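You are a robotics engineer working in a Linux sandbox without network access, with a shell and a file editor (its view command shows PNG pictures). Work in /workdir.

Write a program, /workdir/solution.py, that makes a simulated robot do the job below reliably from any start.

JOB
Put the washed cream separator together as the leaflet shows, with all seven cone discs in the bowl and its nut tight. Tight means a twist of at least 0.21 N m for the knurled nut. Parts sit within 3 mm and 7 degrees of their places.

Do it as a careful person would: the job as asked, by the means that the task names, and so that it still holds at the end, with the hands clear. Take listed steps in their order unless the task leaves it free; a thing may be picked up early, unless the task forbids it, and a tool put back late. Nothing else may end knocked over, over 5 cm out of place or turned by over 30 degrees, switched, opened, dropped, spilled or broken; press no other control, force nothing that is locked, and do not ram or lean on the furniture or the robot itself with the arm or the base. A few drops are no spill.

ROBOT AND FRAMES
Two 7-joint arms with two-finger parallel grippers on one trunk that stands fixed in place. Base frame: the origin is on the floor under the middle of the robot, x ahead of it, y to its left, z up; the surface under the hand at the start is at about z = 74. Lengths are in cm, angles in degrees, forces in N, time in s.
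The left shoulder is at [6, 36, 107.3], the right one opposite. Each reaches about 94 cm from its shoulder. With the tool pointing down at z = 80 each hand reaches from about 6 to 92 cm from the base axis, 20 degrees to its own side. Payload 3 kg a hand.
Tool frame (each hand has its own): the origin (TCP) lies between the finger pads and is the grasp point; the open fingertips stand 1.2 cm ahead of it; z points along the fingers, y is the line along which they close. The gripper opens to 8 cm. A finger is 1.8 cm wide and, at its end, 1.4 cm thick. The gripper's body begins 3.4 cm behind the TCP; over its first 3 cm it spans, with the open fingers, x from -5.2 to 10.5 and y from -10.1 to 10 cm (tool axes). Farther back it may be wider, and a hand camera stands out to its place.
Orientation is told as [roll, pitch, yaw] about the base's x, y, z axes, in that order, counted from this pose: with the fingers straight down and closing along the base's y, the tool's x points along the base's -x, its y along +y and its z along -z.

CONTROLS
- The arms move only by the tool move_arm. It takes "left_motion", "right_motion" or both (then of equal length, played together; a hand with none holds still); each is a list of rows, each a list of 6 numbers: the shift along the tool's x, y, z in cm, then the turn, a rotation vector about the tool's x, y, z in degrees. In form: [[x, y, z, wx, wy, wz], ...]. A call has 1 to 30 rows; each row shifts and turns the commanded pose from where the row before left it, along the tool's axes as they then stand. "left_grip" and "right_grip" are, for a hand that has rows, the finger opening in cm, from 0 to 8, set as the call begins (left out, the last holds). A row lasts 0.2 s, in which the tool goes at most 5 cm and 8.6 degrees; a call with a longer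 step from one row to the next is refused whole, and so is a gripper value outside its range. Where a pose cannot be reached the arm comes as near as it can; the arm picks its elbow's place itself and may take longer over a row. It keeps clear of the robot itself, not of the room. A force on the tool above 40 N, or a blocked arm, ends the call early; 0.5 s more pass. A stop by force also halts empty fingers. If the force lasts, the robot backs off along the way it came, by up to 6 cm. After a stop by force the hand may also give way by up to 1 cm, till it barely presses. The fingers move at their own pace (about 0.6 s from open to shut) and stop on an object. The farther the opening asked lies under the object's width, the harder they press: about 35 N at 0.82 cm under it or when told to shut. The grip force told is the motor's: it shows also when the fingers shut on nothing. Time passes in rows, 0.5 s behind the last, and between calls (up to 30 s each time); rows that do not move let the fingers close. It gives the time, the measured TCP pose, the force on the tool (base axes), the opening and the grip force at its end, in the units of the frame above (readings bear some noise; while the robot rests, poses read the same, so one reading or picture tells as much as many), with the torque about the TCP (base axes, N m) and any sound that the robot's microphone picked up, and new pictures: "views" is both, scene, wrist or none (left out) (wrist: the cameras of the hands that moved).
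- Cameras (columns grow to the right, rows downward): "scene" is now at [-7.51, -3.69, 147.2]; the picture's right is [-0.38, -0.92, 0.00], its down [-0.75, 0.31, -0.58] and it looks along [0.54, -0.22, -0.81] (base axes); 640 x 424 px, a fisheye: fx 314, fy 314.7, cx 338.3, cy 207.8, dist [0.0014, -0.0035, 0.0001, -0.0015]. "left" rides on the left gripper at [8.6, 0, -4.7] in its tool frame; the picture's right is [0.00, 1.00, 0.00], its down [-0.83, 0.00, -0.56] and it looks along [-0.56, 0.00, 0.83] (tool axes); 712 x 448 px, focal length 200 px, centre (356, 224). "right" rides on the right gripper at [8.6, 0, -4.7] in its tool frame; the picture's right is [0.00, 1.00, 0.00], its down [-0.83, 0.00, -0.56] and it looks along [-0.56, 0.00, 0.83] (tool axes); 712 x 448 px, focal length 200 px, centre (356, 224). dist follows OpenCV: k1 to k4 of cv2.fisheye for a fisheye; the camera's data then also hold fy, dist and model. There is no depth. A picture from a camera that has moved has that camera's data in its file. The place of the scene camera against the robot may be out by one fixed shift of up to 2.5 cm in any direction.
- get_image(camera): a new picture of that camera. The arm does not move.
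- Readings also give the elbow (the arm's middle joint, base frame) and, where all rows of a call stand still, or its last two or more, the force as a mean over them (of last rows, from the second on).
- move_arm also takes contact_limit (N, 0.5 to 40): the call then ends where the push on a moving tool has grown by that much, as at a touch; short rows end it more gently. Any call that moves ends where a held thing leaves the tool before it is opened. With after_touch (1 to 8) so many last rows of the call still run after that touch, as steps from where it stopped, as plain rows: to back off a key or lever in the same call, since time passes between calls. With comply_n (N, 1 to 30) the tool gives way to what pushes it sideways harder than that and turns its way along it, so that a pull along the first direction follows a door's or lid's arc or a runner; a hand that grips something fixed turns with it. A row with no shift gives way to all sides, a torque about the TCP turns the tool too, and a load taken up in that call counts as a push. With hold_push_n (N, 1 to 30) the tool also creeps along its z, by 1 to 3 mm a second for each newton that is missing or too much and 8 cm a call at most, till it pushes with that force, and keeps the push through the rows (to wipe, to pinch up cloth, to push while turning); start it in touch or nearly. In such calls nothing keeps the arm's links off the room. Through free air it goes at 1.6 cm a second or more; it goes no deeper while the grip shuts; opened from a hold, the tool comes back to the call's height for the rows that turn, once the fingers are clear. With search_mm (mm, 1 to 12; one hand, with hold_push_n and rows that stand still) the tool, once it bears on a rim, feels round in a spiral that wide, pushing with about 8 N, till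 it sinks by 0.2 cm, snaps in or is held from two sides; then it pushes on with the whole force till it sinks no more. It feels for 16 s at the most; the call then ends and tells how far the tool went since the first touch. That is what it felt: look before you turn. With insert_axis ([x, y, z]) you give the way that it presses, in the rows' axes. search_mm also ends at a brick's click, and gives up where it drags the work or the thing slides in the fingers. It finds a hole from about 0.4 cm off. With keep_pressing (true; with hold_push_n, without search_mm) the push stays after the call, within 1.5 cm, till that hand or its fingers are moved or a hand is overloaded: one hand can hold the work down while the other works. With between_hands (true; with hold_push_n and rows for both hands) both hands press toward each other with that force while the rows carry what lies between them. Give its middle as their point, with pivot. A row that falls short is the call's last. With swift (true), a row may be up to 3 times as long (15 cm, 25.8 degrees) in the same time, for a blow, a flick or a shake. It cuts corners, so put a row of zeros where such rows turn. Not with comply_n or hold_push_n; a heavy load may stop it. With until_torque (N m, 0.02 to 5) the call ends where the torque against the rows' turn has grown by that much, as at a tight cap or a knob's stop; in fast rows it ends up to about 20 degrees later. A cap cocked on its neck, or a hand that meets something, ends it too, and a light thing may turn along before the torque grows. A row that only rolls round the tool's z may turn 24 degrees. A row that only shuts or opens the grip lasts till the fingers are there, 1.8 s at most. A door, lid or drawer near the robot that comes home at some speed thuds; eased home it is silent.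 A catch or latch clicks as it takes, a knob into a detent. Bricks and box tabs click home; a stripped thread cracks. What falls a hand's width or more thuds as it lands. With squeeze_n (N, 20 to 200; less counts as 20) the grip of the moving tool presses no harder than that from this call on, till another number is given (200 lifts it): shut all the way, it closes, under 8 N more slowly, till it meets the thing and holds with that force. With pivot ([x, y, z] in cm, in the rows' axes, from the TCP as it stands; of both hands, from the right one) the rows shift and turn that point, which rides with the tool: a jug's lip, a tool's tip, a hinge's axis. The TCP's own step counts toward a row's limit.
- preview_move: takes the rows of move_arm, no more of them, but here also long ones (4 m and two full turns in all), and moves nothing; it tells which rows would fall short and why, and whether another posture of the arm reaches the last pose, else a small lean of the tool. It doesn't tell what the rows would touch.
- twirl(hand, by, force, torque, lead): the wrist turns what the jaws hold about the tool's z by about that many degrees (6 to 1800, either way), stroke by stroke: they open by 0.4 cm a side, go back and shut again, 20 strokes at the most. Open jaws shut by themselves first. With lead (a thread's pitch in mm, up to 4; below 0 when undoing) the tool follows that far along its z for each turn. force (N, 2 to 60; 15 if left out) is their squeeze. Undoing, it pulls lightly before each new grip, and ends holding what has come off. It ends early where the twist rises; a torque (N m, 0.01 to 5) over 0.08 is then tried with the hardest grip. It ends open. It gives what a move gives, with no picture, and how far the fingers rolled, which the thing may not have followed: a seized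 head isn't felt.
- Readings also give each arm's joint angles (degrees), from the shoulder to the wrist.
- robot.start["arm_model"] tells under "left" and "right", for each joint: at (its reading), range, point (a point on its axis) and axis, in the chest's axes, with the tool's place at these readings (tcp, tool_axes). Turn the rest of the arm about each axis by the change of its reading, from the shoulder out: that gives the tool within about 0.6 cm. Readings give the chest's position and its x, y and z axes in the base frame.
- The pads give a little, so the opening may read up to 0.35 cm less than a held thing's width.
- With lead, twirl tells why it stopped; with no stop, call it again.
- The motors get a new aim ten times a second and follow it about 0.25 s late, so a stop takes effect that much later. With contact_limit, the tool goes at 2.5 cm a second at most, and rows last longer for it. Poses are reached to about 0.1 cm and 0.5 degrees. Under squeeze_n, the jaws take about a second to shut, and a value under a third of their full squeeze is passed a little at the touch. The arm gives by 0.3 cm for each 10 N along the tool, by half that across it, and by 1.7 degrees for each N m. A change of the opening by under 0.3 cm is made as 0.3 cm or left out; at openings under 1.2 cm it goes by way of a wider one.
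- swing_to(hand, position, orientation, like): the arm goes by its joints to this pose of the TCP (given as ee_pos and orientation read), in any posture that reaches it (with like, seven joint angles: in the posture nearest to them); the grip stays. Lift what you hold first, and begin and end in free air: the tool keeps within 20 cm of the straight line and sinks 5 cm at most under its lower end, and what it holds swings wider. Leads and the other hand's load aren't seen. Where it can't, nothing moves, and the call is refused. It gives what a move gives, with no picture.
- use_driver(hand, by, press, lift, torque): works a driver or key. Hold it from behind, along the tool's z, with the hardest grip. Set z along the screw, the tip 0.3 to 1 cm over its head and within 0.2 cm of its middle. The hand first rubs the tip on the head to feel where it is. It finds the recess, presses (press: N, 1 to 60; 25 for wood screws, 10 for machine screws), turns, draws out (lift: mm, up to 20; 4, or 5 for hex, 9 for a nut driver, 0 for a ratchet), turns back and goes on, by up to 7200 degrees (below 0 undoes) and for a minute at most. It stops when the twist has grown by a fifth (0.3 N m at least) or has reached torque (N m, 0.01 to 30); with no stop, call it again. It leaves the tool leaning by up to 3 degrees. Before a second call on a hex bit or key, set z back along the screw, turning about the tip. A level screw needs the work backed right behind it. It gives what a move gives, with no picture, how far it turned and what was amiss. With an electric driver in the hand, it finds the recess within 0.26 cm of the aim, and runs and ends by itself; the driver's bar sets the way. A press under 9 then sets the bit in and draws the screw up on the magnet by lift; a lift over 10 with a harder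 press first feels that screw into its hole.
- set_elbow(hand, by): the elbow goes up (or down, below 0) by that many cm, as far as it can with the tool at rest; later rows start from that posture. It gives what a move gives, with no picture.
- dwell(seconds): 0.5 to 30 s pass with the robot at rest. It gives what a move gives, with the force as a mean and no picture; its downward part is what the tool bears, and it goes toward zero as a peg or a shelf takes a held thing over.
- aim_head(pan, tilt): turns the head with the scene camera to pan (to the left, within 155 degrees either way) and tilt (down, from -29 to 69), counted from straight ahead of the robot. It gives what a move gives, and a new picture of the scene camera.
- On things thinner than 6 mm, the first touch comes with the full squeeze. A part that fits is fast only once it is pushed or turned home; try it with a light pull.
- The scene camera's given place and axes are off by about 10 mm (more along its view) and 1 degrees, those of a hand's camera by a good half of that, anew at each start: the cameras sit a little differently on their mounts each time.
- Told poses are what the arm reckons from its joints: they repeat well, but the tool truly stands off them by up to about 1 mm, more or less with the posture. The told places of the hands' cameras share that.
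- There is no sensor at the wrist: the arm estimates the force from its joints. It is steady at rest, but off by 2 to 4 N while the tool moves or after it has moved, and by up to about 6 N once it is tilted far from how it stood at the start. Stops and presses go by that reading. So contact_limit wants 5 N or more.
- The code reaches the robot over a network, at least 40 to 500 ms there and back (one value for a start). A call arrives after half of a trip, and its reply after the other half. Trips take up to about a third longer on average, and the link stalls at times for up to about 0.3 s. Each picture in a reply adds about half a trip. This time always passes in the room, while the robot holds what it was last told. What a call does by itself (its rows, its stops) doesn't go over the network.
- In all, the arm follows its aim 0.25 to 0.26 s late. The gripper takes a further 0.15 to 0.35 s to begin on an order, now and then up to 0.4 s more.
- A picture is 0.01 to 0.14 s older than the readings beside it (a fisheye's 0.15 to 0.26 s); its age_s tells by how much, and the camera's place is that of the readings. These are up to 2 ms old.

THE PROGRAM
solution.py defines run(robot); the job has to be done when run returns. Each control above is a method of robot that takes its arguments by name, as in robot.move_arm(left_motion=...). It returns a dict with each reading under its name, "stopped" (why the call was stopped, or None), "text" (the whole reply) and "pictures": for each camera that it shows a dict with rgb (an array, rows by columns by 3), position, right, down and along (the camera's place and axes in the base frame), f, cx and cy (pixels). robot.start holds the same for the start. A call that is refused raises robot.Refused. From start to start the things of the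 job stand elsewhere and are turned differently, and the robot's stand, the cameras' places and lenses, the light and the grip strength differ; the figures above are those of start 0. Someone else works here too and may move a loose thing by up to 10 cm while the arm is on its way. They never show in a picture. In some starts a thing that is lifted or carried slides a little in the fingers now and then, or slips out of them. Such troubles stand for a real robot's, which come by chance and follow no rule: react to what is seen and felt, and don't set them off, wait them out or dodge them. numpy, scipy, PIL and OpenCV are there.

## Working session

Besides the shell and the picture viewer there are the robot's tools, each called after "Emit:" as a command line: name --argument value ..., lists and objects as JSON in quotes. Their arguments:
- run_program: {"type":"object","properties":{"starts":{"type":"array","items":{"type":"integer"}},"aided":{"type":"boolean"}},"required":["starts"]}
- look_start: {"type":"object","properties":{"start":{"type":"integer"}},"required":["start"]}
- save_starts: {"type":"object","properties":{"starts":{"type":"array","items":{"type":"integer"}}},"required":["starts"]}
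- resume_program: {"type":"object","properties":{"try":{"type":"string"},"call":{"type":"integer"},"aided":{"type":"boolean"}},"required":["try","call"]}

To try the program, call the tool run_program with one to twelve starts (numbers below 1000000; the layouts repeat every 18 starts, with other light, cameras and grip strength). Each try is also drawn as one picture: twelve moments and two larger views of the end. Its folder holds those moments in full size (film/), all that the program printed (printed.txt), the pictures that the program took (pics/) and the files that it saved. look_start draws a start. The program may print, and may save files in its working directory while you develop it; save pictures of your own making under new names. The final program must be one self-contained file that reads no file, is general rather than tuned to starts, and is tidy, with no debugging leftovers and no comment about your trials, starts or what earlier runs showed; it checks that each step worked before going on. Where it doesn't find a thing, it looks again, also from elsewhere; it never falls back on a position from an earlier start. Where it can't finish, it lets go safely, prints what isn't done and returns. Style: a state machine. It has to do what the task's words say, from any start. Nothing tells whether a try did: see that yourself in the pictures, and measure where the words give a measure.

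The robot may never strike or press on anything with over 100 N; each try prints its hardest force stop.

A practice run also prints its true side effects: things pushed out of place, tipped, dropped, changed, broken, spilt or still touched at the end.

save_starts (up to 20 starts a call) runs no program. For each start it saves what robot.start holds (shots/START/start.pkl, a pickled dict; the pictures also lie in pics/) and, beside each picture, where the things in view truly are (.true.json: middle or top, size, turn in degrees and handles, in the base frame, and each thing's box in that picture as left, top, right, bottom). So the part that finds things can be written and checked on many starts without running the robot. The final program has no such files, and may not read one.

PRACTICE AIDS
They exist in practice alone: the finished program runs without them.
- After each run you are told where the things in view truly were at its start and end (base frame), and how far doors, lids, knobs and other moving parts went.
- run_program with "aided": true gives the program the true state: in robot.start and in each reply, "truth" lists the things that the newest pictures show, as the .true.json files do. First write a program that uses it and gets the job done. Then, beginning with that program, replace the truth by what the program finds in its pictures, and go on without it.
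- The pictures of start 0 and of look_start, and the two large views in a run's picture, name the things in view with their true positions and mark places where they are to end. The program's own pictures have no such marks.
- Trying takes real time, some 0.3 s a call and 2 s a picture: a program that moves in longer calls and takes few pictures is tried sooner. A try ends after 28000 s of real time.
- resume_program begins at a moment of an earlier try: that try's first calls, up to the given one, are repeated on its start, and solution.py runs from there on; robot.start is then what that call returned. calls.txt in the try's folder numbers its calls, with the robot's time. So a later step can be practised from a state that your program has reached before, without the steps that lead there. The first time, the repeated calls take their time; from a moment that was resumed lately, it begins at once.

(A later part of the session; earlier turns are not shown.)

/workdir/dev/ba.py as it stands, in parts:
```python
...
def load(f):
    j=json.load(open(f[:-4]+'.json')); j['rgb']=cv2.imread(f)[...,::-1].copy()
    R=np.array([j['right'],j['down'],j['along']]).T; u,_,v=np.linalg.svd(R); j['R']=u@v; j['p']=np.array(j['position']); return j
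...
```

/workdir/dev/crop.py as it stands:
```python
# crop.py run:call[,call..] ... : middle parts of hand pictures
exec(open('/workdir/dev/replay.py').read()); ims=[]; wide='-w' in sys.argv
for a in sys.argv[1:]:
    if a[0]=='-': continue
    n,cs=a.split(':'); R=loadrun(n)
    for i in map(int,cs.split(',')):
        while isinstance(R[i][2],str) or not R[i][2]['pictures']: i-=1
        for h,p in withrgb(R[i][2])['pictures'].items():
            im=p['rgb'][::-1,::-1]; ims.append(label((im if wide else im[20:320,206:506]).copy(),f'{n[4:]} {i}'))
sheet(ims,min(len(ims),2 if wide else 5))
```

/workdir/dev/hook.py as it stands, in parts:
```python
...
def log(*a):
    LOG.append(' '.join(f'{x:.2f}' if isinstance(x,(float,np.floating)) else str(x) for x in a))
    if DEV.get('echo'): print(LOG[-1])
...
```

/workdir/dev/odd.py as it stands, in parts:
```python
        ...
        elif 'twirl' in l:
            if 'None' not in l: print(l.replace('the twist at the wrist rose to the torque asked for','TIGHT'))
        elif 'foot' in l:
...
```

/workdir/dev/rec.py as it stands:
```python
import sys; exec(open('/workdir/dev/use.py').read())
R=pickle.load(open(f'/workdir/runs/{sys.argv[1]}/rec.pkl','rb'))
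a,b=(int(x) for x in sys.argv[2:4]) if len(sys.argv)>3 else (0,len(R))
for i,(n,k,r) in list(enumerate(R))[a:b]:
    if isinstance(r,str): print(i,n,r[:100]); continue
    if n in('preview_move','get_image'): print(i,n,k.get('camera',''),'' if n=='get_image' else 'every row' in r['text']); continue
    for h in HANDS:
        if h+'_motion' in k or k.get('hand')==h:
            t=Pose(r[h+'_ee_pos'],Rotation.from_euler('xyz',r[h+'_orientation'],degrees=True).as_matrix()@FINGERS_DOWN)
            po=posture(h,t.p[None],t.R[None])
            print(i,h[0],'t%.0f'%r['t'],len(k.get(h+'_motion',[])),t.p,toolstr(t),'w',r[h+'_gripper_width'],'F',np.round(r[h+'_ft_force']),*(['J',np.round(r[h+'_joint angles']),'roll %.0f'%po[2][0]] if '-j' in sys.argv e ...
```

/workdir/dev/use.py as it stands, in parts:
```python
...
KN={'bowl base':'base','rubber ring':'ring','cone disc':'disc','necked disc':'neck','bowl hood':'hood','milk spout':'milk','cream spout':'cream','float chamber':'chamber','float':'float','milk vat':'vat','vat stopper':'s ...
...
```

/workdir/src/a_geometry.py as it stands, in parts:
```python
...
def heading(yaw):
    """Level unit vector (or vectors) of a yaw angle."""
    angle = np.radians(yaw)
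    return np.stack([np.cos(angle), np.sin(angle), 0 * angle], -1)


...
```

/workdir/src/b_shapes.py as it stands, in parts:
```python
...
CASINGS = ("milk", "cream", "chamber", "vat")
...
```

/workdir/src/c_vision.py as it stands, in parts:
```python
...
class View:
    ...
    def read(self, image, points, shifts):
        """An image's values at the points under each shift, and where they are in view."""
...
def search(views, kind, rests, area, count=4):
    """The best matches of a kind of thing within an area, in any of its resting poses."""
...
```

```bash
cd /workdir && grep -H -E "twist|twirl" runs/021_*/log.txt | grep -v start44 | sed 's/runs.021_//; s/.log.txt//; s/the twist at the wrist rose to the torque asked for/TIGHT/' | cut -c1-150; cat > /tmp/b.py <<'E'
exec(open('/workdir/dev/use.py').read())
R=pickle.load(open('/workdir/runs/021_start44/rec.pkl','rb'))
for i in (248,253,274): print(R[i][2]['text'][:900],'\n')
for i,(n,k,r) in enumerate(R):
    if not isinstance(r,str) and r['pictures'] and 225<i<362:
        print(i,[(x['name'],x['centre'],x['yaw']) for x in r['truth'] if x['name'] in('bowl base','knurled nut','bowl hood','bowl nut')])
E
python3 /tmp/b.py
```

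```text
start36:  #240 twirl [65.95 -7.12 89.55] w 4.23 None {'fingers rolled': 850.0, 'strokes': 7}
start36:  #242 twirl [65.94 -7.   89.65] w 4.20 None {'fingers rolled': 850.0, 'strokes': 6}
start36:  #244 twirl [66.03 -7.08 89.85] w 4.20 TIGHT {'fingers rolled': 543.0, 'strokes': 5}
start36:  twist 0.33 [(-0.07, 22.3), (-0.06, 22.3), (0.34, -13.0), (0.01, -13.5)]
start38:  #211 twirl [66.   -1.95 89.49] w 4.20 None {'fingers rolled': 850.0, 'strokes': 7}
start38:  #213 twirl [66.03 -1.93 89.32] w 4.20 None {'fingers rolled': 850.0, 'strokes': 6}
start38:  #215 twirl [66.03 -2.   89.83] w 4.20 TIGHT {'fingers rolled': 487.0, 'strokes': 5}
start38:  twist 0.32 [(0.15, 29.9), (0.16, 29.9), (0.3, -5.4), (-0.02, -5.9)]
start40:  #234 twirl [ 65.92 -11.93  89.55] w 4.17 None {'fingers rolled': 850.0, 'strokes': 6}
start40:  #236 twirl [ 65.98 -11.98  89.66] w 4.11 None {'fingers rolled': 850.0, 'strokes': 6}
start40:  #238 twirl [ 65.96 -11.96  89.66] w 4.11 TIGHT {'fingers rolled': 518.0, 'strokes': 5}
start40:  twist 0.07 [(-0.06, 22.3), (-0.05, 22.3), (0.21, 3.4), (0.14, 3.4)]
start40:  twist 0.06 [(-0.08, 22.3), (-0.04, 22.8), (0.18, 4.9), (0.12, 4.9)]
start40:  twist 0.22 [(0.11, 22.5), (0.05, 22.0), (0.15, -13.2), (-0.07, -13.7)]
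start40:  twist 0.30 [(0.3, 22.3), (0.25, 22.3), (0.46, -13.5), (0.16, -13.5)]
start41:  #212 twirl [65.92 -2.04 89.54] w 4.24 None {'fingers rolled': 850.0, 'strokes': 7}
start41:  #214 twirl [65.98 -2.01 89.56] w 4.24 None {'fingers rolled': 850.0, 'strokes': 6}
start41:  #216 twirl [65.92 -2.   89.7 ] w 4.24 TIGHT {'fingers rolled': 501.0, 'strokes': 5}
start41:  twist 0.40 [(0.09, 29.7), (0.08, 30.1), (0.37, -5.5), (-0.03, -6.0)]
start42:  #217 twirl [70.99  3.   89.49] w 4.22 None {'fingers rolled': 850.0, 'strokes': 6}
start42:  #219 twirl [70.96  2.93 89.55] w 4.20 None {'fingers rolled': 850.0, 'strokes': 6}
start42:  #221 twirl [70.95  3.   89.68] w 4.21 TIGHT {'fingers rolled': 495.0, 'strokes': 6}
start42:  twist 0.27 [(-0.09, -30.3), (-0.09, -30.3), (0.3, -65.3), (0.03, -65.8)]
start43:  #324 twirl [66.01 -7.03 89.42] w 4.22 None {'fingers rolled': 850.0, 'strokes': 7}
start43:  #326 twirl [65.97 -7.03 89.63] w 4.22 None {'fingers rolled': 850.0, 'strokes': 6}
start43:  #328 twirl [65.94 -7.03 89.82] w 4.20 TIGHT {'fingers rolled': 508.0, 'strokes': 5}
start43:  twist 0.47 [(0.08, 22.0), (0.1, 22.1), (0.65, -12.9), (0.18, -13.7)]
start45:  #228 twirl [ 65.99 -16.97  89.56] w 4.13 None {'fingers rolled': 850.0, 'strokes': 7}
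start45:  #230 twirl [ 65.95 -17.05  89.56] w 4.10 None {'fingers rolled': 850.0, 'strokes': 6}
start45:  #232 twirl [ 65.92 -16.97  89.8 ] w 4.08 TIGHT {'fingers rolled': 517.0, 'strokes': 5}
start45:  twist 0.25 [(0.03, 14.7), (0.03, 14.7), (0.37, -20.8), (0.12, -21.3)]
t: 654.3
left_ee_pos: [31.9, 46.01, 107.89]
left_orientation: [-0.2, 0.1, -0.2]
left_ft_force: [-0.5, -2.0, -0.5]
left_mean force: [-0.47, -1.95, -0.53]
left_wrist_torque: [0.31, -0.2, 0.24]
left_gripper_width: 4.21
left_gripper_force: 0.1
left_joint angles: [-143.0, 75.5, 136.1, 157.2, -42.0, 92.2, 21.3]
left_elbow: [-13.81, 58.09, 121.01]
right_ee_pos: [70.94, -1.98, 89.76]
right_orientation: [0.7, -0.5, -5.6]
right_ft_force: [0.8, 0.0, 1.2]
right_mean force: [0.82, 0.03, 1.12]
right_wrist_torque: [0.12, 0.12, -0.2]
right_gripper_width: 4.21
right_gripper_force: 0.0
right_joint angles: [-110.7, -67.9, 112.1, 76.4, 63.1, 74.9, 6.3]
right_elbow: [23.92, -10.21, 116.28]
chest position: [-0.0, -0.01, 107.29]
chest axes: [[1.0, 0.0, 0.0], [0.0, 1.0, 0.0], [0.0, 0.0, 1.0]]
head pan, tilt: [-9.7, 53.5]
fingers rolled: 538.0
strokes: 5
stopped: the twist at the wrist rose to the torque asked f 

t: 667.9
left_ee_pos: [31.9, 46.01, 107.89]
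left_orientation: [-0.2, 0.1, -0.2]
left_ft_force: [-0.4, -2.0, -0.6]
left_wrist_torque: [0.31, -0.2, 0.22]
left_gripper_width: 4.21
left_gripper_force: 0.1
left_joint angles: [-143.0, 75.5, 136.1, 157.2, -42.0, 92.2, 21.3]
left_elbow: [-13.81, 58.09, 121.01]
right_ee_pos: [71.08, -1.95, 89.42]
right_orientation: [0.0, 0.2, -5.3]
right_ft_force: [1.2, 0.0, -0.4]
right_wrist_torque: [0.0, 0.05, 0.1]
right_gripper_width: 2.63
right_gripper_force: 24.0
right_joint angles: [-111.7, -68.5, 112.5, 74.8, 62.6, 75.9, 6.7]
right_elbow: [24.4, -10.39, 115.9]
right joints allow a turn about the tool's z of: [110.0, -230.0]
chest position: [-0.0, -0.01, 107.29]
chest axes: [[1.0, 0.0, 0.0], [0.0, 1.0, 0.0], [0.0, 0.0, 1.0]]
head pan, tilt: [-9.7, 53.5] 

t: 731.5
left_ee_pos: [31.9, 46.01, 107.89]
left_orientation: [-0.2, 0.1, -0.2]
left_ft_force: [0.1, -1.8, -0.9]
left_mean force: [0.07, -1.84, -0.83]
left_wrist_torque: [0.18, -0.22, 0.13]
left_gripper_width: 4.21
left_gripper_force: 0.0
left_joint angles: [-142.9, 75.5, 136.1, 157.2, -42.0, 92.2, 21.3]
left_elbow: [-13.81, 58.09, 121.01]
right_ee_pos: [71.11, -2.04, 89.84]
right_orientation: [-0.1, -0.2, -48.2]
right_ft_force: [1.2, 0.1, -0.1]
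right_mean force: [1.17, 0.09, -0.1]
right_wrist_torque: [-0.02, 0.11, -0.25]
right_gripper_width: 4.03
right_gripper_force: 0.1
right_joint angles: [-110.6, -70.7, 108.9, 74.7, 65.7, 77.9, 48.8]
right_elbow: [24.12, -10.0, 115.2]
chest position: [-0.0, -0.01, 107.29]
chest axes: [[1.0, 0.0, 0.0], [0.0, 1.0, 0.0], [0.0, 0.0, 1.0]]
head pan, tilt: [-9.7, 53.5]
fingers rolled: 36.0
strokes: 2
stopped: the twist at the wrist rose to the torque asked 

228 [('bowl base', [71.0, -2.0, 84.6], -2.0)]
233 [('bowl base', [71.0, -2.0, 84.6], -2.0), ('bowl hood', [71.0, -2.0, 84.9], -152.0)]
238 [('bowl base', [71.0, -2.0, 84.6], -2.0), ('bowl hood', [71.1, -2.0, 84.9], -151.0)]
300 [('bowl base', [71.0, -2.0, 84.6], -4.0), ('bowl hood', [71.1, -2.0, 84.9], -161.0)]
357 [('bowl base', [71.0, -2.0, 84.6], -4.0), ('bowl hood', [71.1, -2.0, 84.9], -167.0)]
360 [('bowl base', [71.0, -2.0, 84.6], -4.0), ('bowl hood', [71.1, -2.0, 84.9], -167.0)]
```

```bash
cd /workdir && python3 dev/rec.py 021_start43 343 418 | grep -v preview | cut -c1-170; python3 dev/crop.py 021_start43:353,360,363,368,371,396,403,411,415,420
```

```text
343 r t776 17 [60.21 -1.47 93.69] -45/0 w 1.8 F [ 0.  1. -1.]  
344 get_image right 
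345 r t777 1 [60.31 -1.39 93.72] -45/1 w 1.8 F [ 0.  1. -1.]  
346 r t782 18 [60.34 -1.28 84.78] -45/1 w 1.8 F [ 1. -0. -1.] {'contact_limit': 7.0} 
347 get_image right 
348 r t784 2 [60.34 -1.3  83.96] -45/0 w 1.8 F [ 1.  0. -1.] {'contact_limit': 7.0} 
349 r t786 8 [60.39 -1.28 82.9 ] -45/0 w 1.8 F [ 2. -0. -0.] {'contact_limit': 6} , as far along as the tool got
350 r t787 1 [60.26 -1.26 82.9 ] -45/0 w 3.2 F [ 1.  0. -0.] {'right_grip': 3.2} 
351 r t789 4 [60.28 -1.24 88.86] -45/0 w 3.2 F [ 2.  1. -0.]  
352 get_image right 
354 r t794 17 [ 59.09 -21.95  86.27] 62/0 w 1.4 F [ 2.  0. -0.] {'right_grip': 1.4} 
355 get_image right 
356 r t798 11 [ 59.04 -22.05  81.27] 61/0 w 1.4 F [ 1. -0.  0.] {'contact_limit': 7.0} 
357 r t800 7 [ 59.09 -22.06  78.39] 62/0 w 1.4 F [2. 1. 0.] {'contact_limit': 7.0} , as far along as the tool got
358 r t801 1 [ 59.09 -22.05  78.4 ] 62/0 w 0.2 F [ 1.  1. -0.] {'squeeze_n': 200, 'right_grip': 0.0} 
359 r t805 16 [70.85 -7.67 95.13] 82/0 w 0.2 F [ 2.  0. -1.]  
360 get_image right 
361 r t807 1 [70.73 -7.76 95.14] 82/0 w 0.2 F [ 2.  1. -2.]  
362 r t809 8 [70.78 -7.64 91.3 ] 82/1 w 0.2 F [ 1.  0. -1.] {'contact_limit': 7.0} 
363 get_image right 
364 r t811 2 [70.69 -7.74 90.6 ] 81/1 w 0.2 F [ 2.  1. -2.] {'contact_limit': 7.0} 
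365 r t814 8 [70.82 -7.74 89.3 ] 81/0 w 0.19 F [ 1.  0. -0.] {'contact_limit': 6} , as far along as the tool got
366 r t815 1 [70.74 -7.83 89.52] 81/1 w 1.28 F [ 2. -1.  4.] {'right_grip': 1.3} 
367 r t817 4 [70.77 -7.8  95.24] 81/1 w 1.3 F [ 2.  0. -1.]  
368 get_image right 
370 r t822 16 [64.01 -6.33 98.11] -20/0 w 8.0 F [ 1. -0. -1.] {'right_grip': 8.0} 
371 get_image right 
373 r t827 19 [66.38 -9.16 98.13] 100/0 w 8.0 F [ 1.  0. -1.] {'right_grip': 8.0} 
374 get_image right 
376 r t833 20 [ 59.12  -2.42 107.06] -34/0 w 8.0 F [ 2.  1. -1.] {'right_grip': 8.0} 
377 get_image right 
379 r t836 11 [ 58.63 -10.69 107.24] 26/0 w 8.0 F [ 1.  0. -1.] {'right_grip': 8.0} 
380 get_image right 
382 r t840 13 [ 67.57 -15.19 107.06] 101/0 w 8.0 F [ 2.  0. -2.] {'right_grip': 8.0} 
383 get_image right 
385 r t846 20 [63.85 -5.55 98.98] -34/0 w 8.0 F [ 1.  1. -1.] {'right_grip': 8.0} 
386 get_image right 
388 r t849 11 [63.57 -8.25 98.77] 26/0 w 8.0 F [ 2.  1. -2.] {'right_grip': 8.0} 
389 get_image right 
391 r t853 13 [66.5  -9.65 98.86] 101/0 w 8.0 F [ 3.  0. -1.] {'right_grip': 8.0} 
392 get_image right 
394 r t869 14 [64.3  -1.76 97.2 ] 23/3 w 1.4 F [ 2.  0. -1.] {'right_grip': 1.4} 
395 get_image right 
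396 r t871 7 [63.61 -0.48 94.04] 23/3 w 1.4 F [ 1.  1. -1.] {'contact_limit': 7.0} 
397 get_image right 
398 r t873 5 [64.18 -1.72 92.19] 23/2 w 1.4 F [ 1.  1. -1.] {'contact_limit': 7.0} 
399 r t875 7 [64.37 -1.75 89.35] 23/3 w 1.39 F [1. 1. 2.] {'contact_limit': 7.0} 
400 r t877 1 [64.36 -1.82 89.34] 23/3 w 0.34 F [2. 0. 4.] {'squeeze_n': 200, 'right_grip': 0.0} 
401 r t879 9 [62.68 -3.66 95.  ] 45/0 w 0.34 F [ 1.  0. -1.]  
402 get_image right 
403 r t881 1 [62.56 -3.63 94.99] 45/0 w 0.34 F [ 1.  0. -1.]  
404 r t883 8 [62.61 -3.68 91.25] 45/0 w 0.34 F [ 2.  1. -1.] {'contact_limit': 7.0} 
405 get_image right 
406 r t885 2 [62.58 -3.71 90.42] 45/0 w 0.34 F [ 2.  1. -0.] {'contact_limit': 7.0} 
407 r t887 8 [62.62 -3.63 90.09] 45/0 w 0.32 F [1. 1. 0.] {'contact_limit': 6} , as far along as the tool got
408 r t889 6 [62.62 -3.64 90.07] 45/0 w 0.32 F [2. 1. 0.] {'contact_limit': 10} , as far along as the tool got
409 r t890 1 [62.59 -3.67 91.51] 45/0 w 0.32 F [ 1.  1. -2.]  
410 get_image right 
411 r t892 3 [62.61 -3.73 90.54] 46/0 w 0.32 F [ 1.  1. -1.] {'contact_limit': 7.0} 
412 r t894 8 [62.51 -3.71 89.98] 46/0 w 0.32 F [ 1.  1. -1.] {'contact_limit': 6} , as far along as the tool got
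413 r t896 6 [62.58 -3.67 89.38] 45/0 w 0.32 F [-0. -0.  5.] {'contact_limit': 10} 
414 r t897 1 [62.58 -3.68 89.37] 45/0 w 1.32 F [ 1.  1. -1.] {'right_grip': 1.3} 
415 r t899 4 [62.54 -3.64 95.03] 45/0 w 1.32 F [ 1.  0. -2.]  
416 get_image right 
```

View /workdir/pics/m.png

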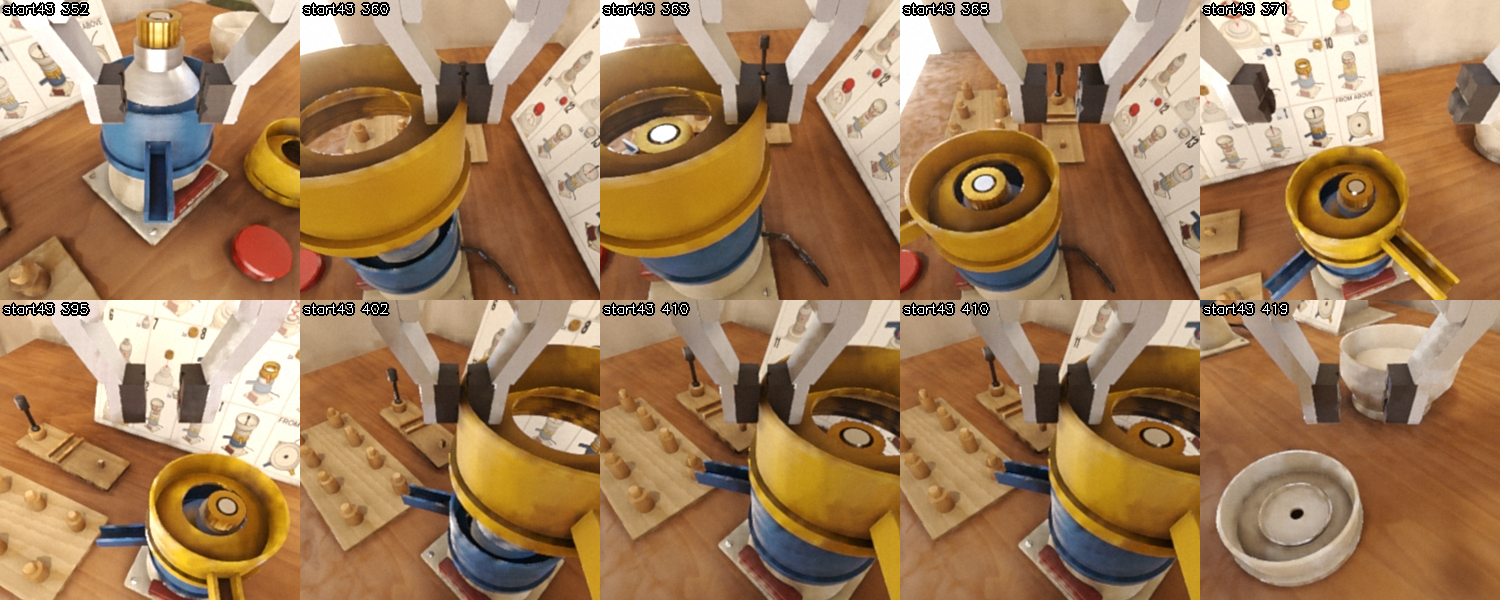

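```bash
cd /workdir && cat > /tmp/b.py <<'E'
exec(open('/workdir/dev/use.py').read())
R=pickle.load(open('/workdir/runs/021_start43/rec.pkl','rb'))
for i,(n,k,r) in enumerate(R):
    if not isinstance(r,str) and r['pictures'] and 343<i<420:
        print(i,[(x['name'][:4],(np.array(x['centre'])-2.5*heading(x['yaw'])).round(2).tolist(),x['yaw'],x['tilt']) for x in r['truth'] if 'spout' in x['name']])
E
python3 /tmp/b.py; grep -A12 "STEP 12" runs/021_start43/log.txt | cut -c1-150;  grep -h -B1 -A7 "STEP 13" runs/021_start{36,38,40,41}/log.txt | grep -E "STEP|refit_|foot" | cut -c1-150
```

```text
344 [('milk', [65.77, -7.07, 93.5], 135.0, 0), ('crea', [54.78, -19.58, 76.2], -156.0, 0)]
347 [('milk', [65.97, -6.87, 84.6], 135.0, 1), ('crea', [54.78, -19.58, 76.2], -156.0, 0)]
352 [('milk', [65.97, -6.97, 82.7], 135.0, 0), ('crea', [54.78, -19.58, 76.2], -156.0, 0)]
355 [('milk', [65.97, -6.97, 82.7], 135.0, 0), ('crea', [54.78, -19.58, 76.2], -156.0, 0)]
360 [('milk', [65.97, -6.97, 82.7], 135.0, 0), ('crea', [66.07, -7.14, 92.9], -132.0, 0)]
363 [('milk', [65.97, -6.97, 82.7], 135.0, 0), ('crea', [65.97, -7.14, 89.2], -132.0, 1)]
368 [('milk', [66.08, -6.7, 82.9], 113.0, 3), ('crea', [66.1, -6.32, 87.4], -157.0, 3)]
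371 [('milk', [66.08, -6.7, 82.9], 113.0, 3), ('crea', [66.1, -6.32, 87.4], -157.0, 3)]
374 [('milk', [66.08, -6.7, 82.9], 113.0, 3), ('crea', [66.1, -6.32, 87.4], -157.0, 3)]
377 [('milk', [66.08, -6.7, 82.9], 113.0, 3), ('crea', [66.1, -6.32, 87.4], -157.0, 3)]
380 [('milk', [66.08, -6.7, 82.9], 113.0, 3), ('crea', [66.1, -6.32, 87.4], -157.0, 3)]
383 [('milk', [66.08, -6.7, 82.9], 113.0, 3), ('crea', [66.1, -6.32, 87.4], -157.0, 3)]
386 [('milk', [66.08, -6.7, 82.9], 113.0, 3), ('crea', [66.1, -6.32, 87.4], -157.0, 3)]
389 [('milk', [66.08, -6.7, 82.9], 113.0, 3), ('crea', [66.1, -6.32, 87.4], -157.0, 3)]
392 [('milk', [66.08, -6.7, 82.9], 113.0, 3), ('crea', [66.1, -6.32, 87.4], -157.0, 3)]
395 [('milk', [66.08, -6.7, 82.9], 113.0, 3), ('crea', [66.1, -6.32, 87.4], -157.0, 3)]
397 [('milk', [66.08, -6.7, 82.9], 113.0, 3), ('crea', [66.1, -6.32, 87.4], -157.0, 3)]
402 [('milk', [66.08, -6.7, 82.9], 113.0, 3), ('crea', [66.04, -7.1, 92.8], -134.0, 1)]
405 [('milk', [66.08, -6.7, 82.9], 113.0, 3), ('crea', [66.04, -7.1, 89.0], -134.0, 0)]
410 [('milk', [65.98, -6.7, 82.9], 113.0, 3), ('crea', [66.04, -7.0, 89.2], -134.0, 0)]
416 [('milk', [65.94, -7.02, 82.7], 112.0, 0), ('crea', [66.04, -7.1, 87.1], -134.0, 0)]
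419 [('milk', [65.94, -7.02, 82.7], 112.0, 0), ('crea', [66.04, -7.1, 87.1], -134.0, 0)]
STEP 12 milk try 1 #338 t 760 real 1872 right channel [ 78.32 -22.76  74.01] -12/0 -45/0 cost 4.79 
  #339 refit milk score 0.54 d [ 0.04 -0.06 -0.  ] rot [ 0.  0. -0.] err [ 0.01 -0.02  0.05] truetilt 0
  #344 refit_held milk score 0.39 d [ 0.01 -0.05 -0.04] rot [ 0.4 -0.4  0.1] err [ 0.05 -0.04  0.03] truetilt 0
  #347 refit_held milk score 0.37 d [-0.09  0.04  0.01] rot [-0.3  0.2 -0.2] err [ 0.03 -0.13 -0.02] truetilt 1
  #349 move_arm [60.39 -1.28 82.9 ] w 1.80 stopped in row 8 (right hand): TOUCH 
  foot -0.00 xy [0.08 0.01]
  #352 refit_seated milk score 0.56 d [ 0.07 -0.07 -0.04] rot [-0.1  0.3  0.2] err [ 0.06 -0.12 -0.02] truetilt 0
STEP 13 cream try 1 #354 t 789 real 1912 right wall [ 54.81 -19.63  73.97] 61/0 82/0 cost 1.21 
  #355 refit cream score 0.72 d [ 0.02 -0.05 -0.01] rot [-0.1  0.  -0.3] err [ 0.04 -0.1  -0.04] truetilt 0
  #357 move_arm [ 59.09 -22.06  78.39] w 1.40 stopped in row 7 (right hand): TOUCH 
  #360 refit_held cream score 0.35 d [ 0.04 -0.08  0.14] rot [-0.2 -0.2 -0.7] err [-0.06  0.17 -0.14] truetilt 0
  #363 refit_held cream score 0.31 d [ 0.04 -0.01 -0.07] rot [-0.4 -0.1 -0.7] err [-0.01  0.12 -0.17] truetilt 1
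  #365 move_arm [70.82 -7.74 89.3 ] w 0.19 stopped in row 8 (right hand): TOUCH 
  #268 refit_seated milk score 0.57 d [0.08 0.03 0.07] rot [ 0.  -0.1  0.2] err [ 0.01 -0.03  0.1 ] truetilt 0
STEP 13 cream try 1 #270 t 640 real 1658 right wall [ 57.86 -26.15  74.  ] 69/0 37/0 cost 0.82 
  #276 refit_held cream score 0.58 d [0.06 0.03 0.01] rot [ 0.1  0.3 -0.5] err [0.   0.04 0.02] truetilt 0
  #279 refit_held cream score 0.53 d [0.   0.   0.01] rot [ 0.1 -0.  -0.1] err [-0.07 -0.05 -0.  ] truetilt 0
  foot 0.01 xy [0.05 0.05]
  #284 refit_seated cream score 0.68 d [0.04 0.03 0.01] rot [-0.2 -0.  -0.3] err [-0.05 -0.02  0.01] truetilt 0
  #252 refit_seated milk score 0.55 d [0.04 0.03 0.02] rot [ 0.  -0.3  0.1] err [ 0.13 -0.08  0.03] truetilt 0
STEP 13 cream try 1 #255 t 706 real 1742 right wall [ 61.43 -23.77  73.97] 48/0 52/0 cost 0.36 
  #261 refit_held cream score 0.48 d [-0.21 -0.12  0.06] rot [-0.1  0.3  0.9] err [ 0.12 -0.02 -0.09] truetilt 0
  #264 refit_held cream score 0.50 d [ 0.01 -0.   -0.04] rot [ 0.1 -0.1  0.3] err [ 0.13  0.05 -0.03] truetilt 0
  foot -0.04 xy [ 0.14 -0.02]
  #269 refit_seated cream score 0.66 d [ 0.12 -0.   -0.05] rot [ 0. -0. -2.] err [ 0.    0.04 -0.07] truetilt 0
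STEP 14 chamber try 1 #271 t 734 real 1785 right wall [ 62.02 -47.5   74.03] 38/0 22/0 cost 0.40 
  #280 refit_seated milk score 0.59 d [ 0.12 -0.    0.07] rot [-0.6  0.3  0.4] err [-0.   -0.04  0.09] truetilt 0
STEP 13 cream try 1 #282 t 690 real 1842 right wall [ 59.11 -30.63  74.  ] 71/0 7/0 cost 0.74 
  #288 refit_held cream score 0.42 d [-0.13  0.04  0.04] rot [ 0.  -0.2  0.3] err [ 0.   -0.17 -0.02] truetilt 0
  #291 refit_held cream score 0.45 d [-0.05  0.05  0.01] rot [0.1 0.5 0.1] err [ 0.05 -0.07 -0.07] truetilt 0
  foot -0.03 xy [-0.    0.02]
  #296 refit_seated cream score 0.70 d [-0.03  0.15  0.  ] rot [-0.4  0.1 -2.5] err [-0.01 -0.06  0.01] truetilt 0
STEP 14 chamber try 1 #298 t 717 real 1880 right wall [ 62.2  -60.6   74.05] 8/0 15/0 cost 0.10 
  #240 refit_seated milk score 0.57 d [0.13 0.02 0.  ] rot [ 0.  -0.1  0.1] err [ 0.09 -0.15  0.04] truetilt 0
STEP 13 cream try 1 #242 t 686 real 1929 right wall [ 58.82 -28.58  74.04] -54/0 90/0 cost 0.86 
  #248 refit_held cream score 0.49 d [ 0.05 -0.03  0.18] rot [ 0.1  0.7 -0.7] err [ 0.02  0.   -0.04] truetilt 0
  #251 refit_held cream score 0.48 d [ 0.02  0.03 -0.06] rot [ 0.2 -0.2  0.1] err [-0.04 -0.04 -0.07] truetilt 1
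  foot -0.05 xy [0.06 0.07]
  #256 refit_seated cream score 0.60 d [ 0.02  0.1  -0.01] rot [-0.5  0.1  0.2] err [-0.08  0.01  0.01] truetilt 0
STEP 14 chamber try 1 #258 t 720 real 1973 right wall [ 55.84 -42.91  74.14] 60/0 22/0 cost 1.42 
```

```bash
cd /workdir && cat > /tmp/b.py <<'E'
import re
exec(open('/workdir/dev/use.py').read())
rows=[]
for f in sorted(glob.glob('/workdir/runs/021*/log.txt')+glob.glob('/workdir/runs/01[89]*/log.txt')):
    R=pickle.load(open(f[:-7]+'rec.pkl','rb')); T=open(f).read().split('STEP ')[1:]
    for t in T:
        w=t.split(); kind=w[1]
        if kind in CASINGS and 'ASIDE' not in t.split('\n')[0]:
            m=re.search(r'#(\d+) refit_seated \w+ score ([\d.]+) d \[(.*?)\] rot \[(.*?)\]',t); h=re.search(r'(left|right) (\w+)',t); i=re.search(r'#(\d+) refit_held',t)
            if m and i:
                r=R[int(i[1])-1][2]; j=int(m[1]); a,b=R[j-3][2],R[j-2][2]
                ty=lambda c:[x['yaw'] for x in R[c][2]['truth'] if KN.get(x['name'])==kind]
                rows.append((kind,h[2],f.split('/')[-2],r[h[1]+'_gripper_width'],r[h[1]+'_gripper_force'],ty(int(i[1])),ty(j),(np.array(b[h[1]+'_ee_pos'])-a[h[1]+'_ee_pos']).round(2)))
for r in sorted(rows,key=lambda r:r[:2]+(r[3],)): print(*r)
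E
python3 /tmp/b.py
```

```text
chamber wall 021_start42 0.17 34.1 [116.0] [116.0] [ 0.   -0.02  0.  ]
chamber wall 019_start3 0.18 27.7 [64.0] [64.0] [-0.1   0.04 -0.01]
chamber wall 018_start1 0.19 31.7 [-176.0] [-175.0] [0. 0. 0.]
chamber wall 019_start4 0.2 26.9 [-131.0] [-131.0] [ 0.    0.03 -0.01]
chamber wall 019_start6 0.24 25.0 [121.0] [121.0] [0. 0. 0.]
chamber wall 021_start40 0.24 28.7 [-129.0] [-129.0] [0. 0. 0.]
chamber wall 021_start41 0.24 27.5 [36.0] [35.0] [0. 0. 0.]
chamber wall 019_start16 0.25 38.2 [165.0] [165.0] [-0.03 -0.11 -0.01]
chamber wall 018_start13 0.26 34.6 [142.0] [142.0] [0. 0. 0.]
chamber wall 018_start8 0.26 44.1 [-60.0] [-61.0] [ 0.   -0.02  0.  ]
chamber wall 021_start38 0.28 39.7 [73.0] [72.0] [0.01 0.   0.  ]
chamber wall 021_start45 0.3 32.0 [-146.0] [-146.0] [ 0.01  0.   -0.02]
chamber wall 018_start11 0.31 29.2 [110.0] [110.0] [-0.01  0.   -0.01]
chamber wall 021_start44 0.32 23.8 [-67.0] [-68.0] [ 0.   -0.01  0.  ]
chamber wall 021_start36 0.33 23.0 [0.0] [0.0] [0.   0.01 0.  ]
chamber wall 021_start43 0.34 24.2 [137.0] [137.0] [0. 0. 0.]
cream wall 021_start38 0.17 39.9 [-138.0] [-137.0] [0.   0.01 0.01]
cream wall 018_start1 0.19 31.9 [-138.0] [-137.0] [0. 0. 0.]
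cream wall 019_start16 0.19 38.0 [-138.0] [-137.0] [0.   0.   0.01]
cream wall 019_start3 0.19 28.0 [-138.0] [-137.0] [-0.1   0.05  0.02]
cream wall 021_start40 0.19 29.0 [-138.0] [-137.0] [0. 0. 0.]
cream wall 018_start13 0.2 35.3 [-137.0] [-136.0] [-0.09 -0.09  0.01]
cream wall 021_start43 0.2 24.2 [-132.0] [-157.0] [-0.08 -0.09  0.22]
cream wall 019_start6 0.22 24.6 [-133.0] [-135.0] [-0.01  0.   -0.01]
cream wall 021_start44 0.22 23.4 [-137.0] [-137.0] [0.   0.   0.01]
cream wall 018_start8 0.23 43.9 [-135.0] [-135.0] [0.   0.06 0.03]
cream wall 021_start42 0.23 33.9 [-134.0] [-135.0] [0. 0. 0.]
cream wall 021_start36 0.24 22.9 [-134.0] [-135.0] [0. 0. 0.]
cream wall 021_start45 0.24 31.6 [-134.0] [-135.0] [-0.01  0.   -0.01]
cream wall 018_start11 0.31 29.2 [-135.0] [-135.0] [-0.01  0.1   0.03]
cream wall 019_start4 0.31 27.2 [-138.0] [-137.0] [-0.01  0.    0.  ]
cream wall 021_start41 0.32 27.1 [-134.0] [-135.0] [0. 0. 0.]
cream wall 019_start5 0.34 27.6 [-135.0] [-135.0] [0.   0.01 0.02]
cream wall 021_start43 0.34 23.7 [-134.0] [-134.0] [ 0.   -0.01 -0.01]
milk channel 021_start41 1.76 26.6 [135.0] [135.0] [ 0.    0.   -0.01]
milk channel 021_start38 1.78 39.7 [135.0] [135.0] [-0.01  0.1  -0.02]
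milk channel 018_start11 1.79 29.4 [135.0] [135.0] [-0.03  0.04  0.04]
milk channel 018_start1 1.8 32.0 [135.0] [132.0] [-0.01  0.   -0.02]
milk channel 018_start13 1.8 35.1 [135.0] [135.0] [0. 0. 0.]
milk channel 018_start8 1.8 43.9 [135.0] [135.0] [0. 0. 0.]
milk channel 019_start3 1.8 28.4 [135.0] [135.0] [-0.01  0.   -0.01]
milk channel 019_start5 1.8 27.8 [135.0] [135.0] [-0.01  0.01  0.  ]
milk channel 019_start6 1.8 25.7 [135.0] [135.0] [0.02 0.   0.  ]
milk channel 021_start36 1.8 23.2 [135.0] [135.0] [ 0.01  0.   -0.01]
milk channel 021_start40 1.8 29.4 [136.0] [135.0] [-0.08  0.01 -0.08]
milk channel 021_start42 1.8 34.0 [135.0] [135.0] [0.   0.   0.01]
milk channel 021_start43 1.8 23.4 [135.0] [135.0] [-0.13  0.02  0.  ]
milk channel 021_start44 1.8 24.3 [135.0] [135.0] [0.   0.   0.01]
milk channel 019_start16 1.81 38.4 [135.0] [134.0] [-0.03 -0.03  0.01]
milk channel 019_start4 1.81 27.5 [135.0] [135.0] [0. 0. 0.]
milk channel 021_start45 1.81 31.7 [135.0] [135.0] [0. 0. 0.]
vat wall 018_start11 0.16 28.9 [-116.0] [-116.0] [0.01 0.   0.  ]
vat wall 019_start3 0.16 27.7 [-146.0] [-146.0] [-0.05 -0.08  0.  ]
vat wall 021_start41 0.16 27.3 [26.0] [26.0] [0. 0. 0.]
vat wall 019_start16 0.17 38.0 [-101.0] [-101.0] [0. 0. 0.]
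vat wall 019_start4 0.17 26.5 [154.0] [154.0] [0.   0.01 0.  ]
vat wall 019_start6 0.17 25.0 [146.0] [147.0] [0. 0. 0.]
vat wall 021_start40 0.17 28.9 [154.0] [154.0] [0. 0. 0.]
vat wall 021_start44 0.22 24.1 [129.0] [129.0] [0.   0.01 0.  ]
vat wall 018_start13 0.23 34.9 [-151.0] [-151.0] [0.   0.   0.01]
vat wall 021_start38 0.24 40.2 [119.0] [119.0] [ 0.   -0.01  0.  ]
vat wall 021_start43 0.25 23.7 [-53.0] [-53.0] [-0.01  0.    0.  ]
vat wall 018_start8 0.26 43.9 [127.0] [127.0] [-0.01  0.02  0.  ]
vat wall 021_start42 0.28 34.2 [140.0] [140.0] [ 0.01 -0.01  0.  ]
vat wall 021_start36 0.3 23.1 [17.0] [18.0] [0. 0. 0.]
vat wall 018_start1 0.32 31.9 [-73.0] [-73.0] [ 0.   -0.01  0.  ]
vat wall 021_start45 0.32 32.2 [-67.0] [-67.0] [ 0.    0.   -0.01]
```

```bash
cd /workdir && for s in 36 38 40 41 42 43 44 45; do grep -h -A40 "STEP 17" runs/021_start$s/log.txt | grep -v " refit " | sed 's/stopped in//; s/ hand//; s/move_arm//' | tail -n +3| tr -s ' ' | cut -c1-130; echo; done; python3 dev/odd.py '021_start3[68]' '021_start4[0125]' | grep -v -E "twirl|twist" | cut -c1-150
```

```text
 #338 refit_held stopper score 0.53 d [ 0.02 0.01 -0.01] rot [-0.2 -0.1 0. ] 
 #340 [ 66.06 -7.05 100.34] w 1.68 row 10 (left): TOUCH 
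 #342 refit_held stopper score 0.51 d [ 0.05 -0.03 -0.04] rot [ 0.2 1.8 -0. ] 
 foot -0.01 xy [-0.05 -0. ]
 #345 refit_seated stopper score 0.59 d [ 0.03 -0.06 0.04] rot [0.8 0.6 0. ] 

 #323 refit_held stopper score 0.55 d [ 0.01 0.01 -0.03] rot [-0.1 -0.1 -0. ] 
 #325 [ 66.27 -2.08 100.31] w 1.68 row 10 (left): TOUCH 
 #327 refit_held stopper score 0.52 d [ 0.08 -0.05 -0.01] rot [ 0.1 0. -0. ] 
 foot 0.09 xy [ 0.02 -0.09]
 #330 refit_seated stopper score 0.62 d [ 0.03 -0.08 0.05] rot [ 0.9 0.6 -0. ] 

 #350 refit_held stopper score 0.49 d [ 0.01 0. -0.01] rot [-0.1 -0. 0. ] 
 #352 [ 65.97 -11.97 100.38] w 1.67 row 11 (left): TOUCH 
 #354 refit_held stopper score 0.44 d [ 0.11 -0. -0.01] rot [ 0.1 0.9 -0. ] 
 foot 0.06 xy [-0.02 -0.04]
 #357 refit_seated stopper score 0.62 d [ 0.05 -0.05 0.01] rot [ 0.7 0.7 -0. ] 

 #310 refit_held stopper score 0.52 d [ 0.01 -0.02 -0.02] rot [-0. 0.2 0. ] 
 #312 [ 66.11 -1.86 100.36] w 1.68 row 11 (left): TOUCH 
 #314 refit_held stopper score 0.52 d [ 0.05 -0.01 -0.01] rot [0. 0.6 0. ] 
 foot 0.04 xy [-0.01 -0.01]
 #317 refit_seated stopper score 0.65 d [ 0.02 -0. -0.01] rot [ 0.1 0.3 -0. ] 

 #316 refit_held stopper score 0.46 d [ 0.02 0.02 -0.01] rot [-0.2 -0.5 0. ] 
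 #318 [ 71.17 2.98 100.27] w 1.64 row 12 (left): TOUCH 
 #320 refit_held stopper score 0.44 d [ 0.02 0.04 -0.03] rot [-0.2 0.7 0. ] 
 foot 0.07 xy [ 0.12 -0.02]
 #323 refit_seated stopper score 0.64 d [ 0.12 -0.02 0.1 ] rot [0.5 1.6 0. ] 

 #470 refit_held stopper score 0.45 d [-0.03 0.03 -0.03] rot [-0.1 0. 0. ] 
 #472 [ 66.17 -6.98 100.33] w 1.67 row 11 (left): TOUCH 
 #474 refit_held stopper score 0.50 d [ 0.17 -0.04 -0.03] rot [ 0.1 2.9 -0. ] 
 foot 0.07 xy [-0.05 0.06]
 #477 refit_seated stopper score 0.61 d [ 0.07 -0.07 0.08] rot [ 1.2 1. -0. ] 

 #471 refit_held stopper score 0.53 d [-0.04 0.01 -0.01] rot [ 0.1 -0.4 -0. ] err [ 0.15 -0.02 0.05] truetilt 1
 #473 [ 71.12 -1.97 100.45] w 1.69 row 11 (left): TOUCH 
 #475 refit_held stopper score 0.49 d [ 0.1 0.01 -0.03] rot [-0. 1.9 -0. ] err [ 0.09 -0.04 0.06] truetilt 2
 foot 0.09 xy [-0.05 -0.04]
 #478 refit_seated stopper score 0.62 d [ 0.09 -0.09 0.01] rot [ 1.3 1.5 -0. ] err [ 0.16 -0.05 -0.02] truetilt 2

 #331 refit_held stopper score 0.54 d [ 0.03 0. -0.01] rot [-0.1 0. 0. ] 
 #333 [ 65.88 -17.08 100.29] w 1.67 row 11 (right): TOUCH 
 #335 refit_held stopper score 0.49 d [ 0.02 0.01 -0.01] rot [ 0.1 -0. -0. ] 
 foot 0.03 xy [0.04 0.03]
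 #338 refit_seated stopper score 0.55 d [ 0.01 0. -0.03] rot [0. 0.1 0. ] 

== 021_start36
STEP 0 base try 1 #32 right across [80.47 -8.82 74.05] 23/8 22/8 cost 4.11
 #35 refit base score 0.04 d [-0.97 0.09 -0.05] rot [1. -0.1 0.] err [-3.51 -5.91 0.] truetilt 0
 !! approach -> find #36 w 5.01
 #53 anyhow base 3 at [85.94 -2.86 77.68] -> [82.87 -2.84 78.67] tilt 0 score 0.58 err [-0.13 -0.04 0.07] truetilt 0
 !! find -> judge #54 w 8.01
 !! judge -> choose #54 w 8.01
STEP 0 base try 2 #55 right across [82.88 -2.83 74.07] 23/16 112/16 cost 10.20
STEP 11 nut try 1 #223 left across [54.35 -6.78 73.95] 30/0 -38/0 cost 1.15
STEP 12 milk try 1 #254 right channel [78.36 -27.39 74.06] 29/0 -45/0 cost 4.13
 #260 refit_held milk score 0.35 d [0.01 -0.02 -0.] rot [-0.1 -0. 0.3] err [-0.02 -0.02 -0.] truetilt 0
 #263 refit_held milk score 0.35 d [-0. -0.07 0.01] rot [-0.1 0.1 0.2] err [-0.09 -0.03 0.02] truetilt 0
== 021_start38
STEP 0 nut try 1 #32 right across [83.98 -4.72 74.03] -165/23 75/23 cost 15.43 ASIDE [48.04 -15.96 73.96]
STEP 0 base try 2 #44 right across [54.63 -5.63 73.99] 30/0 30/0 cost 0.27
STEP 11 nut try 1 #194 left across [48.04 -15.96 73.96] -52/0 -30/0 cost 1.45
STEP 12 milk try 1 #225 right wall [77.79 -23.46 74.03] 9/0 67/0 cost 4.28 ASIDE [52.05 -11.96 73.96]
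STEP 12 milk try 2 #238 left channel [52.05 -11.96 73.96] -45/0 -45/0 cost 3.52
== 021_start40
STEP 0 base try 1 #33 left across [89.15 16.35 74.04] -38/23 -53/23 cost 15.54
STEP 11 nut try 1 #189 right across [51.42 -10.11 73.99] 30/8 22/8 cost 1.66
 !! grasp -> choose #196 w 4.15
STEP 11 nut try 2 #197 right across [51.42 -10.06 73.99] 30/0 22/0 cost 2.28
 #198 refit nut score 0.02 d [-0.9 -1.02 0.] rot [0. -0. -0.]
 !! approach -> find #199 w 4.15
 #216 anyhow nut 3 at [47.01 -16.22 75.38] -> [47.08 -16.34 74.67] tilt 1 score 0.69
 !! find -> judge #217 w 7.96
 !! judge -> choose #217 w 7.96
STEP 11 nut try 3 #218 right across [47.09 -16.34 74.07] 30/7 22/8 cost 2.70
 #243 [65.97 -11.97 89.47] w 2.64 row 18 (right hand): the torque grew by the amount asked
 #249 [65.93 -12.01 89.5] w 2.62 row 16 (right hand): the torque grew by the amount asked
STEP 15 float try 1 #311 right across [78.01 -12.73 74.01] 128/16 67/16 cost 12.31
== 021_start41
STEP 0 milk try 1 #32 right wall [78.18 -10.97 74.06] 126/0 52/0 cost 7.28 ASIDE [79.92 -16.05 74.02]
STEP 0 base try 2 #45 left across [83.49 7.41 74.] -23/16 -38/16 cost 8.08
STEP 11 nut try 1 #195 left across [52.46 -12.57 73.96] -30/0 -30/0 cost 0.84
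STEP 12 milk try 1 #226 right channel [79.92 -16.05 74.02] -0/0 -45/0 cost 6.43
 #235 refit_held milk score 0.35 d [-0.06 -0.01 0.02] rot [-0. 0.2 -0.2] err [-0.04 -0.08 0.03] truetilt 0
== 021_start42
STEP 0 base try 1 #33 left across [87.74 4.19 74.03] -30/29 -45/29 cost 23.09
STEP 10 hood try 1 #188 left across [90.95 52.81 73.99] 15/29 -75/29 cost 16.26
STEP 11 nut try 1 #201 left across [53.52 7.45 73.97] -30/0 -30/0 cost 1.52
STEP 12 milk try 1 #232 right channel [79.76 -12. 74.03] 38/0 -45/0 cost 5.34
 #238 refit_held milk score 0.30 d [-0.06 -0.03 0.05] rot [0. 0.4 0.3] err [-0.03 0.01 -0.03] truetilt 0
 #241 refit_held milk score 0.33 d [-0.01 -0.06 -0.04] rot [0. -0.3 0.3] err [-0.14 0.02 0.02] truetilt 0
== 021_start45
STEP 0 milk try 1 #32 right wall [69.42 -38.59 74.04] -58/0 30/0 cost 4.54 ASIDE [69.92 -35.02 73.97]
STEP 0 float try 2 #45 right across [57.18 -13.86 74.05] 150/23 -38/23 cost 15.65 ASIDE [49.93 -49.02 73.99]
STEP 0 base try 3 #58 right across [81.16 -21.22 74.03] 8/8 15/8 cost 1.98
STEP 11 nut try 1 #212 right across [49.33 -14.75 73.99] 23/8 15/8 cost 2.07
STEP 12 milk try 1 #242 right channel [69.92 -35.02 73.97] -0/0 -45/0 cost 4.30
 #248 refit_held milk score 0.27 d [-0. -0.06 0.03] rot [-0.1 0.3 0.2] err [-0.04 -0.02 -0.03] truetilt 0
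 #251 refit_held milk score 0.28 d [0.06 0. -0.05] rot [-0. -0.4 0.2] err [0.02 0.07 -0.01] truetilt 1
STEP 15 float try 1 #287 right across [49.93 -49.02 73.99] -15/8 15/8 cost 2.37
 #299 [66.08 -17. 91.52] w 5.86 d in row 1 (right hand): the force on the tool passed its limit at 40 N (the readings are from after the stop)
 #301 refit_seated float score 0.17 d [-0.84 -0.16 0.66] rot [0.3 0.1 -0.] err [-0.82 -0.11 -5.26] truetilt 0
```

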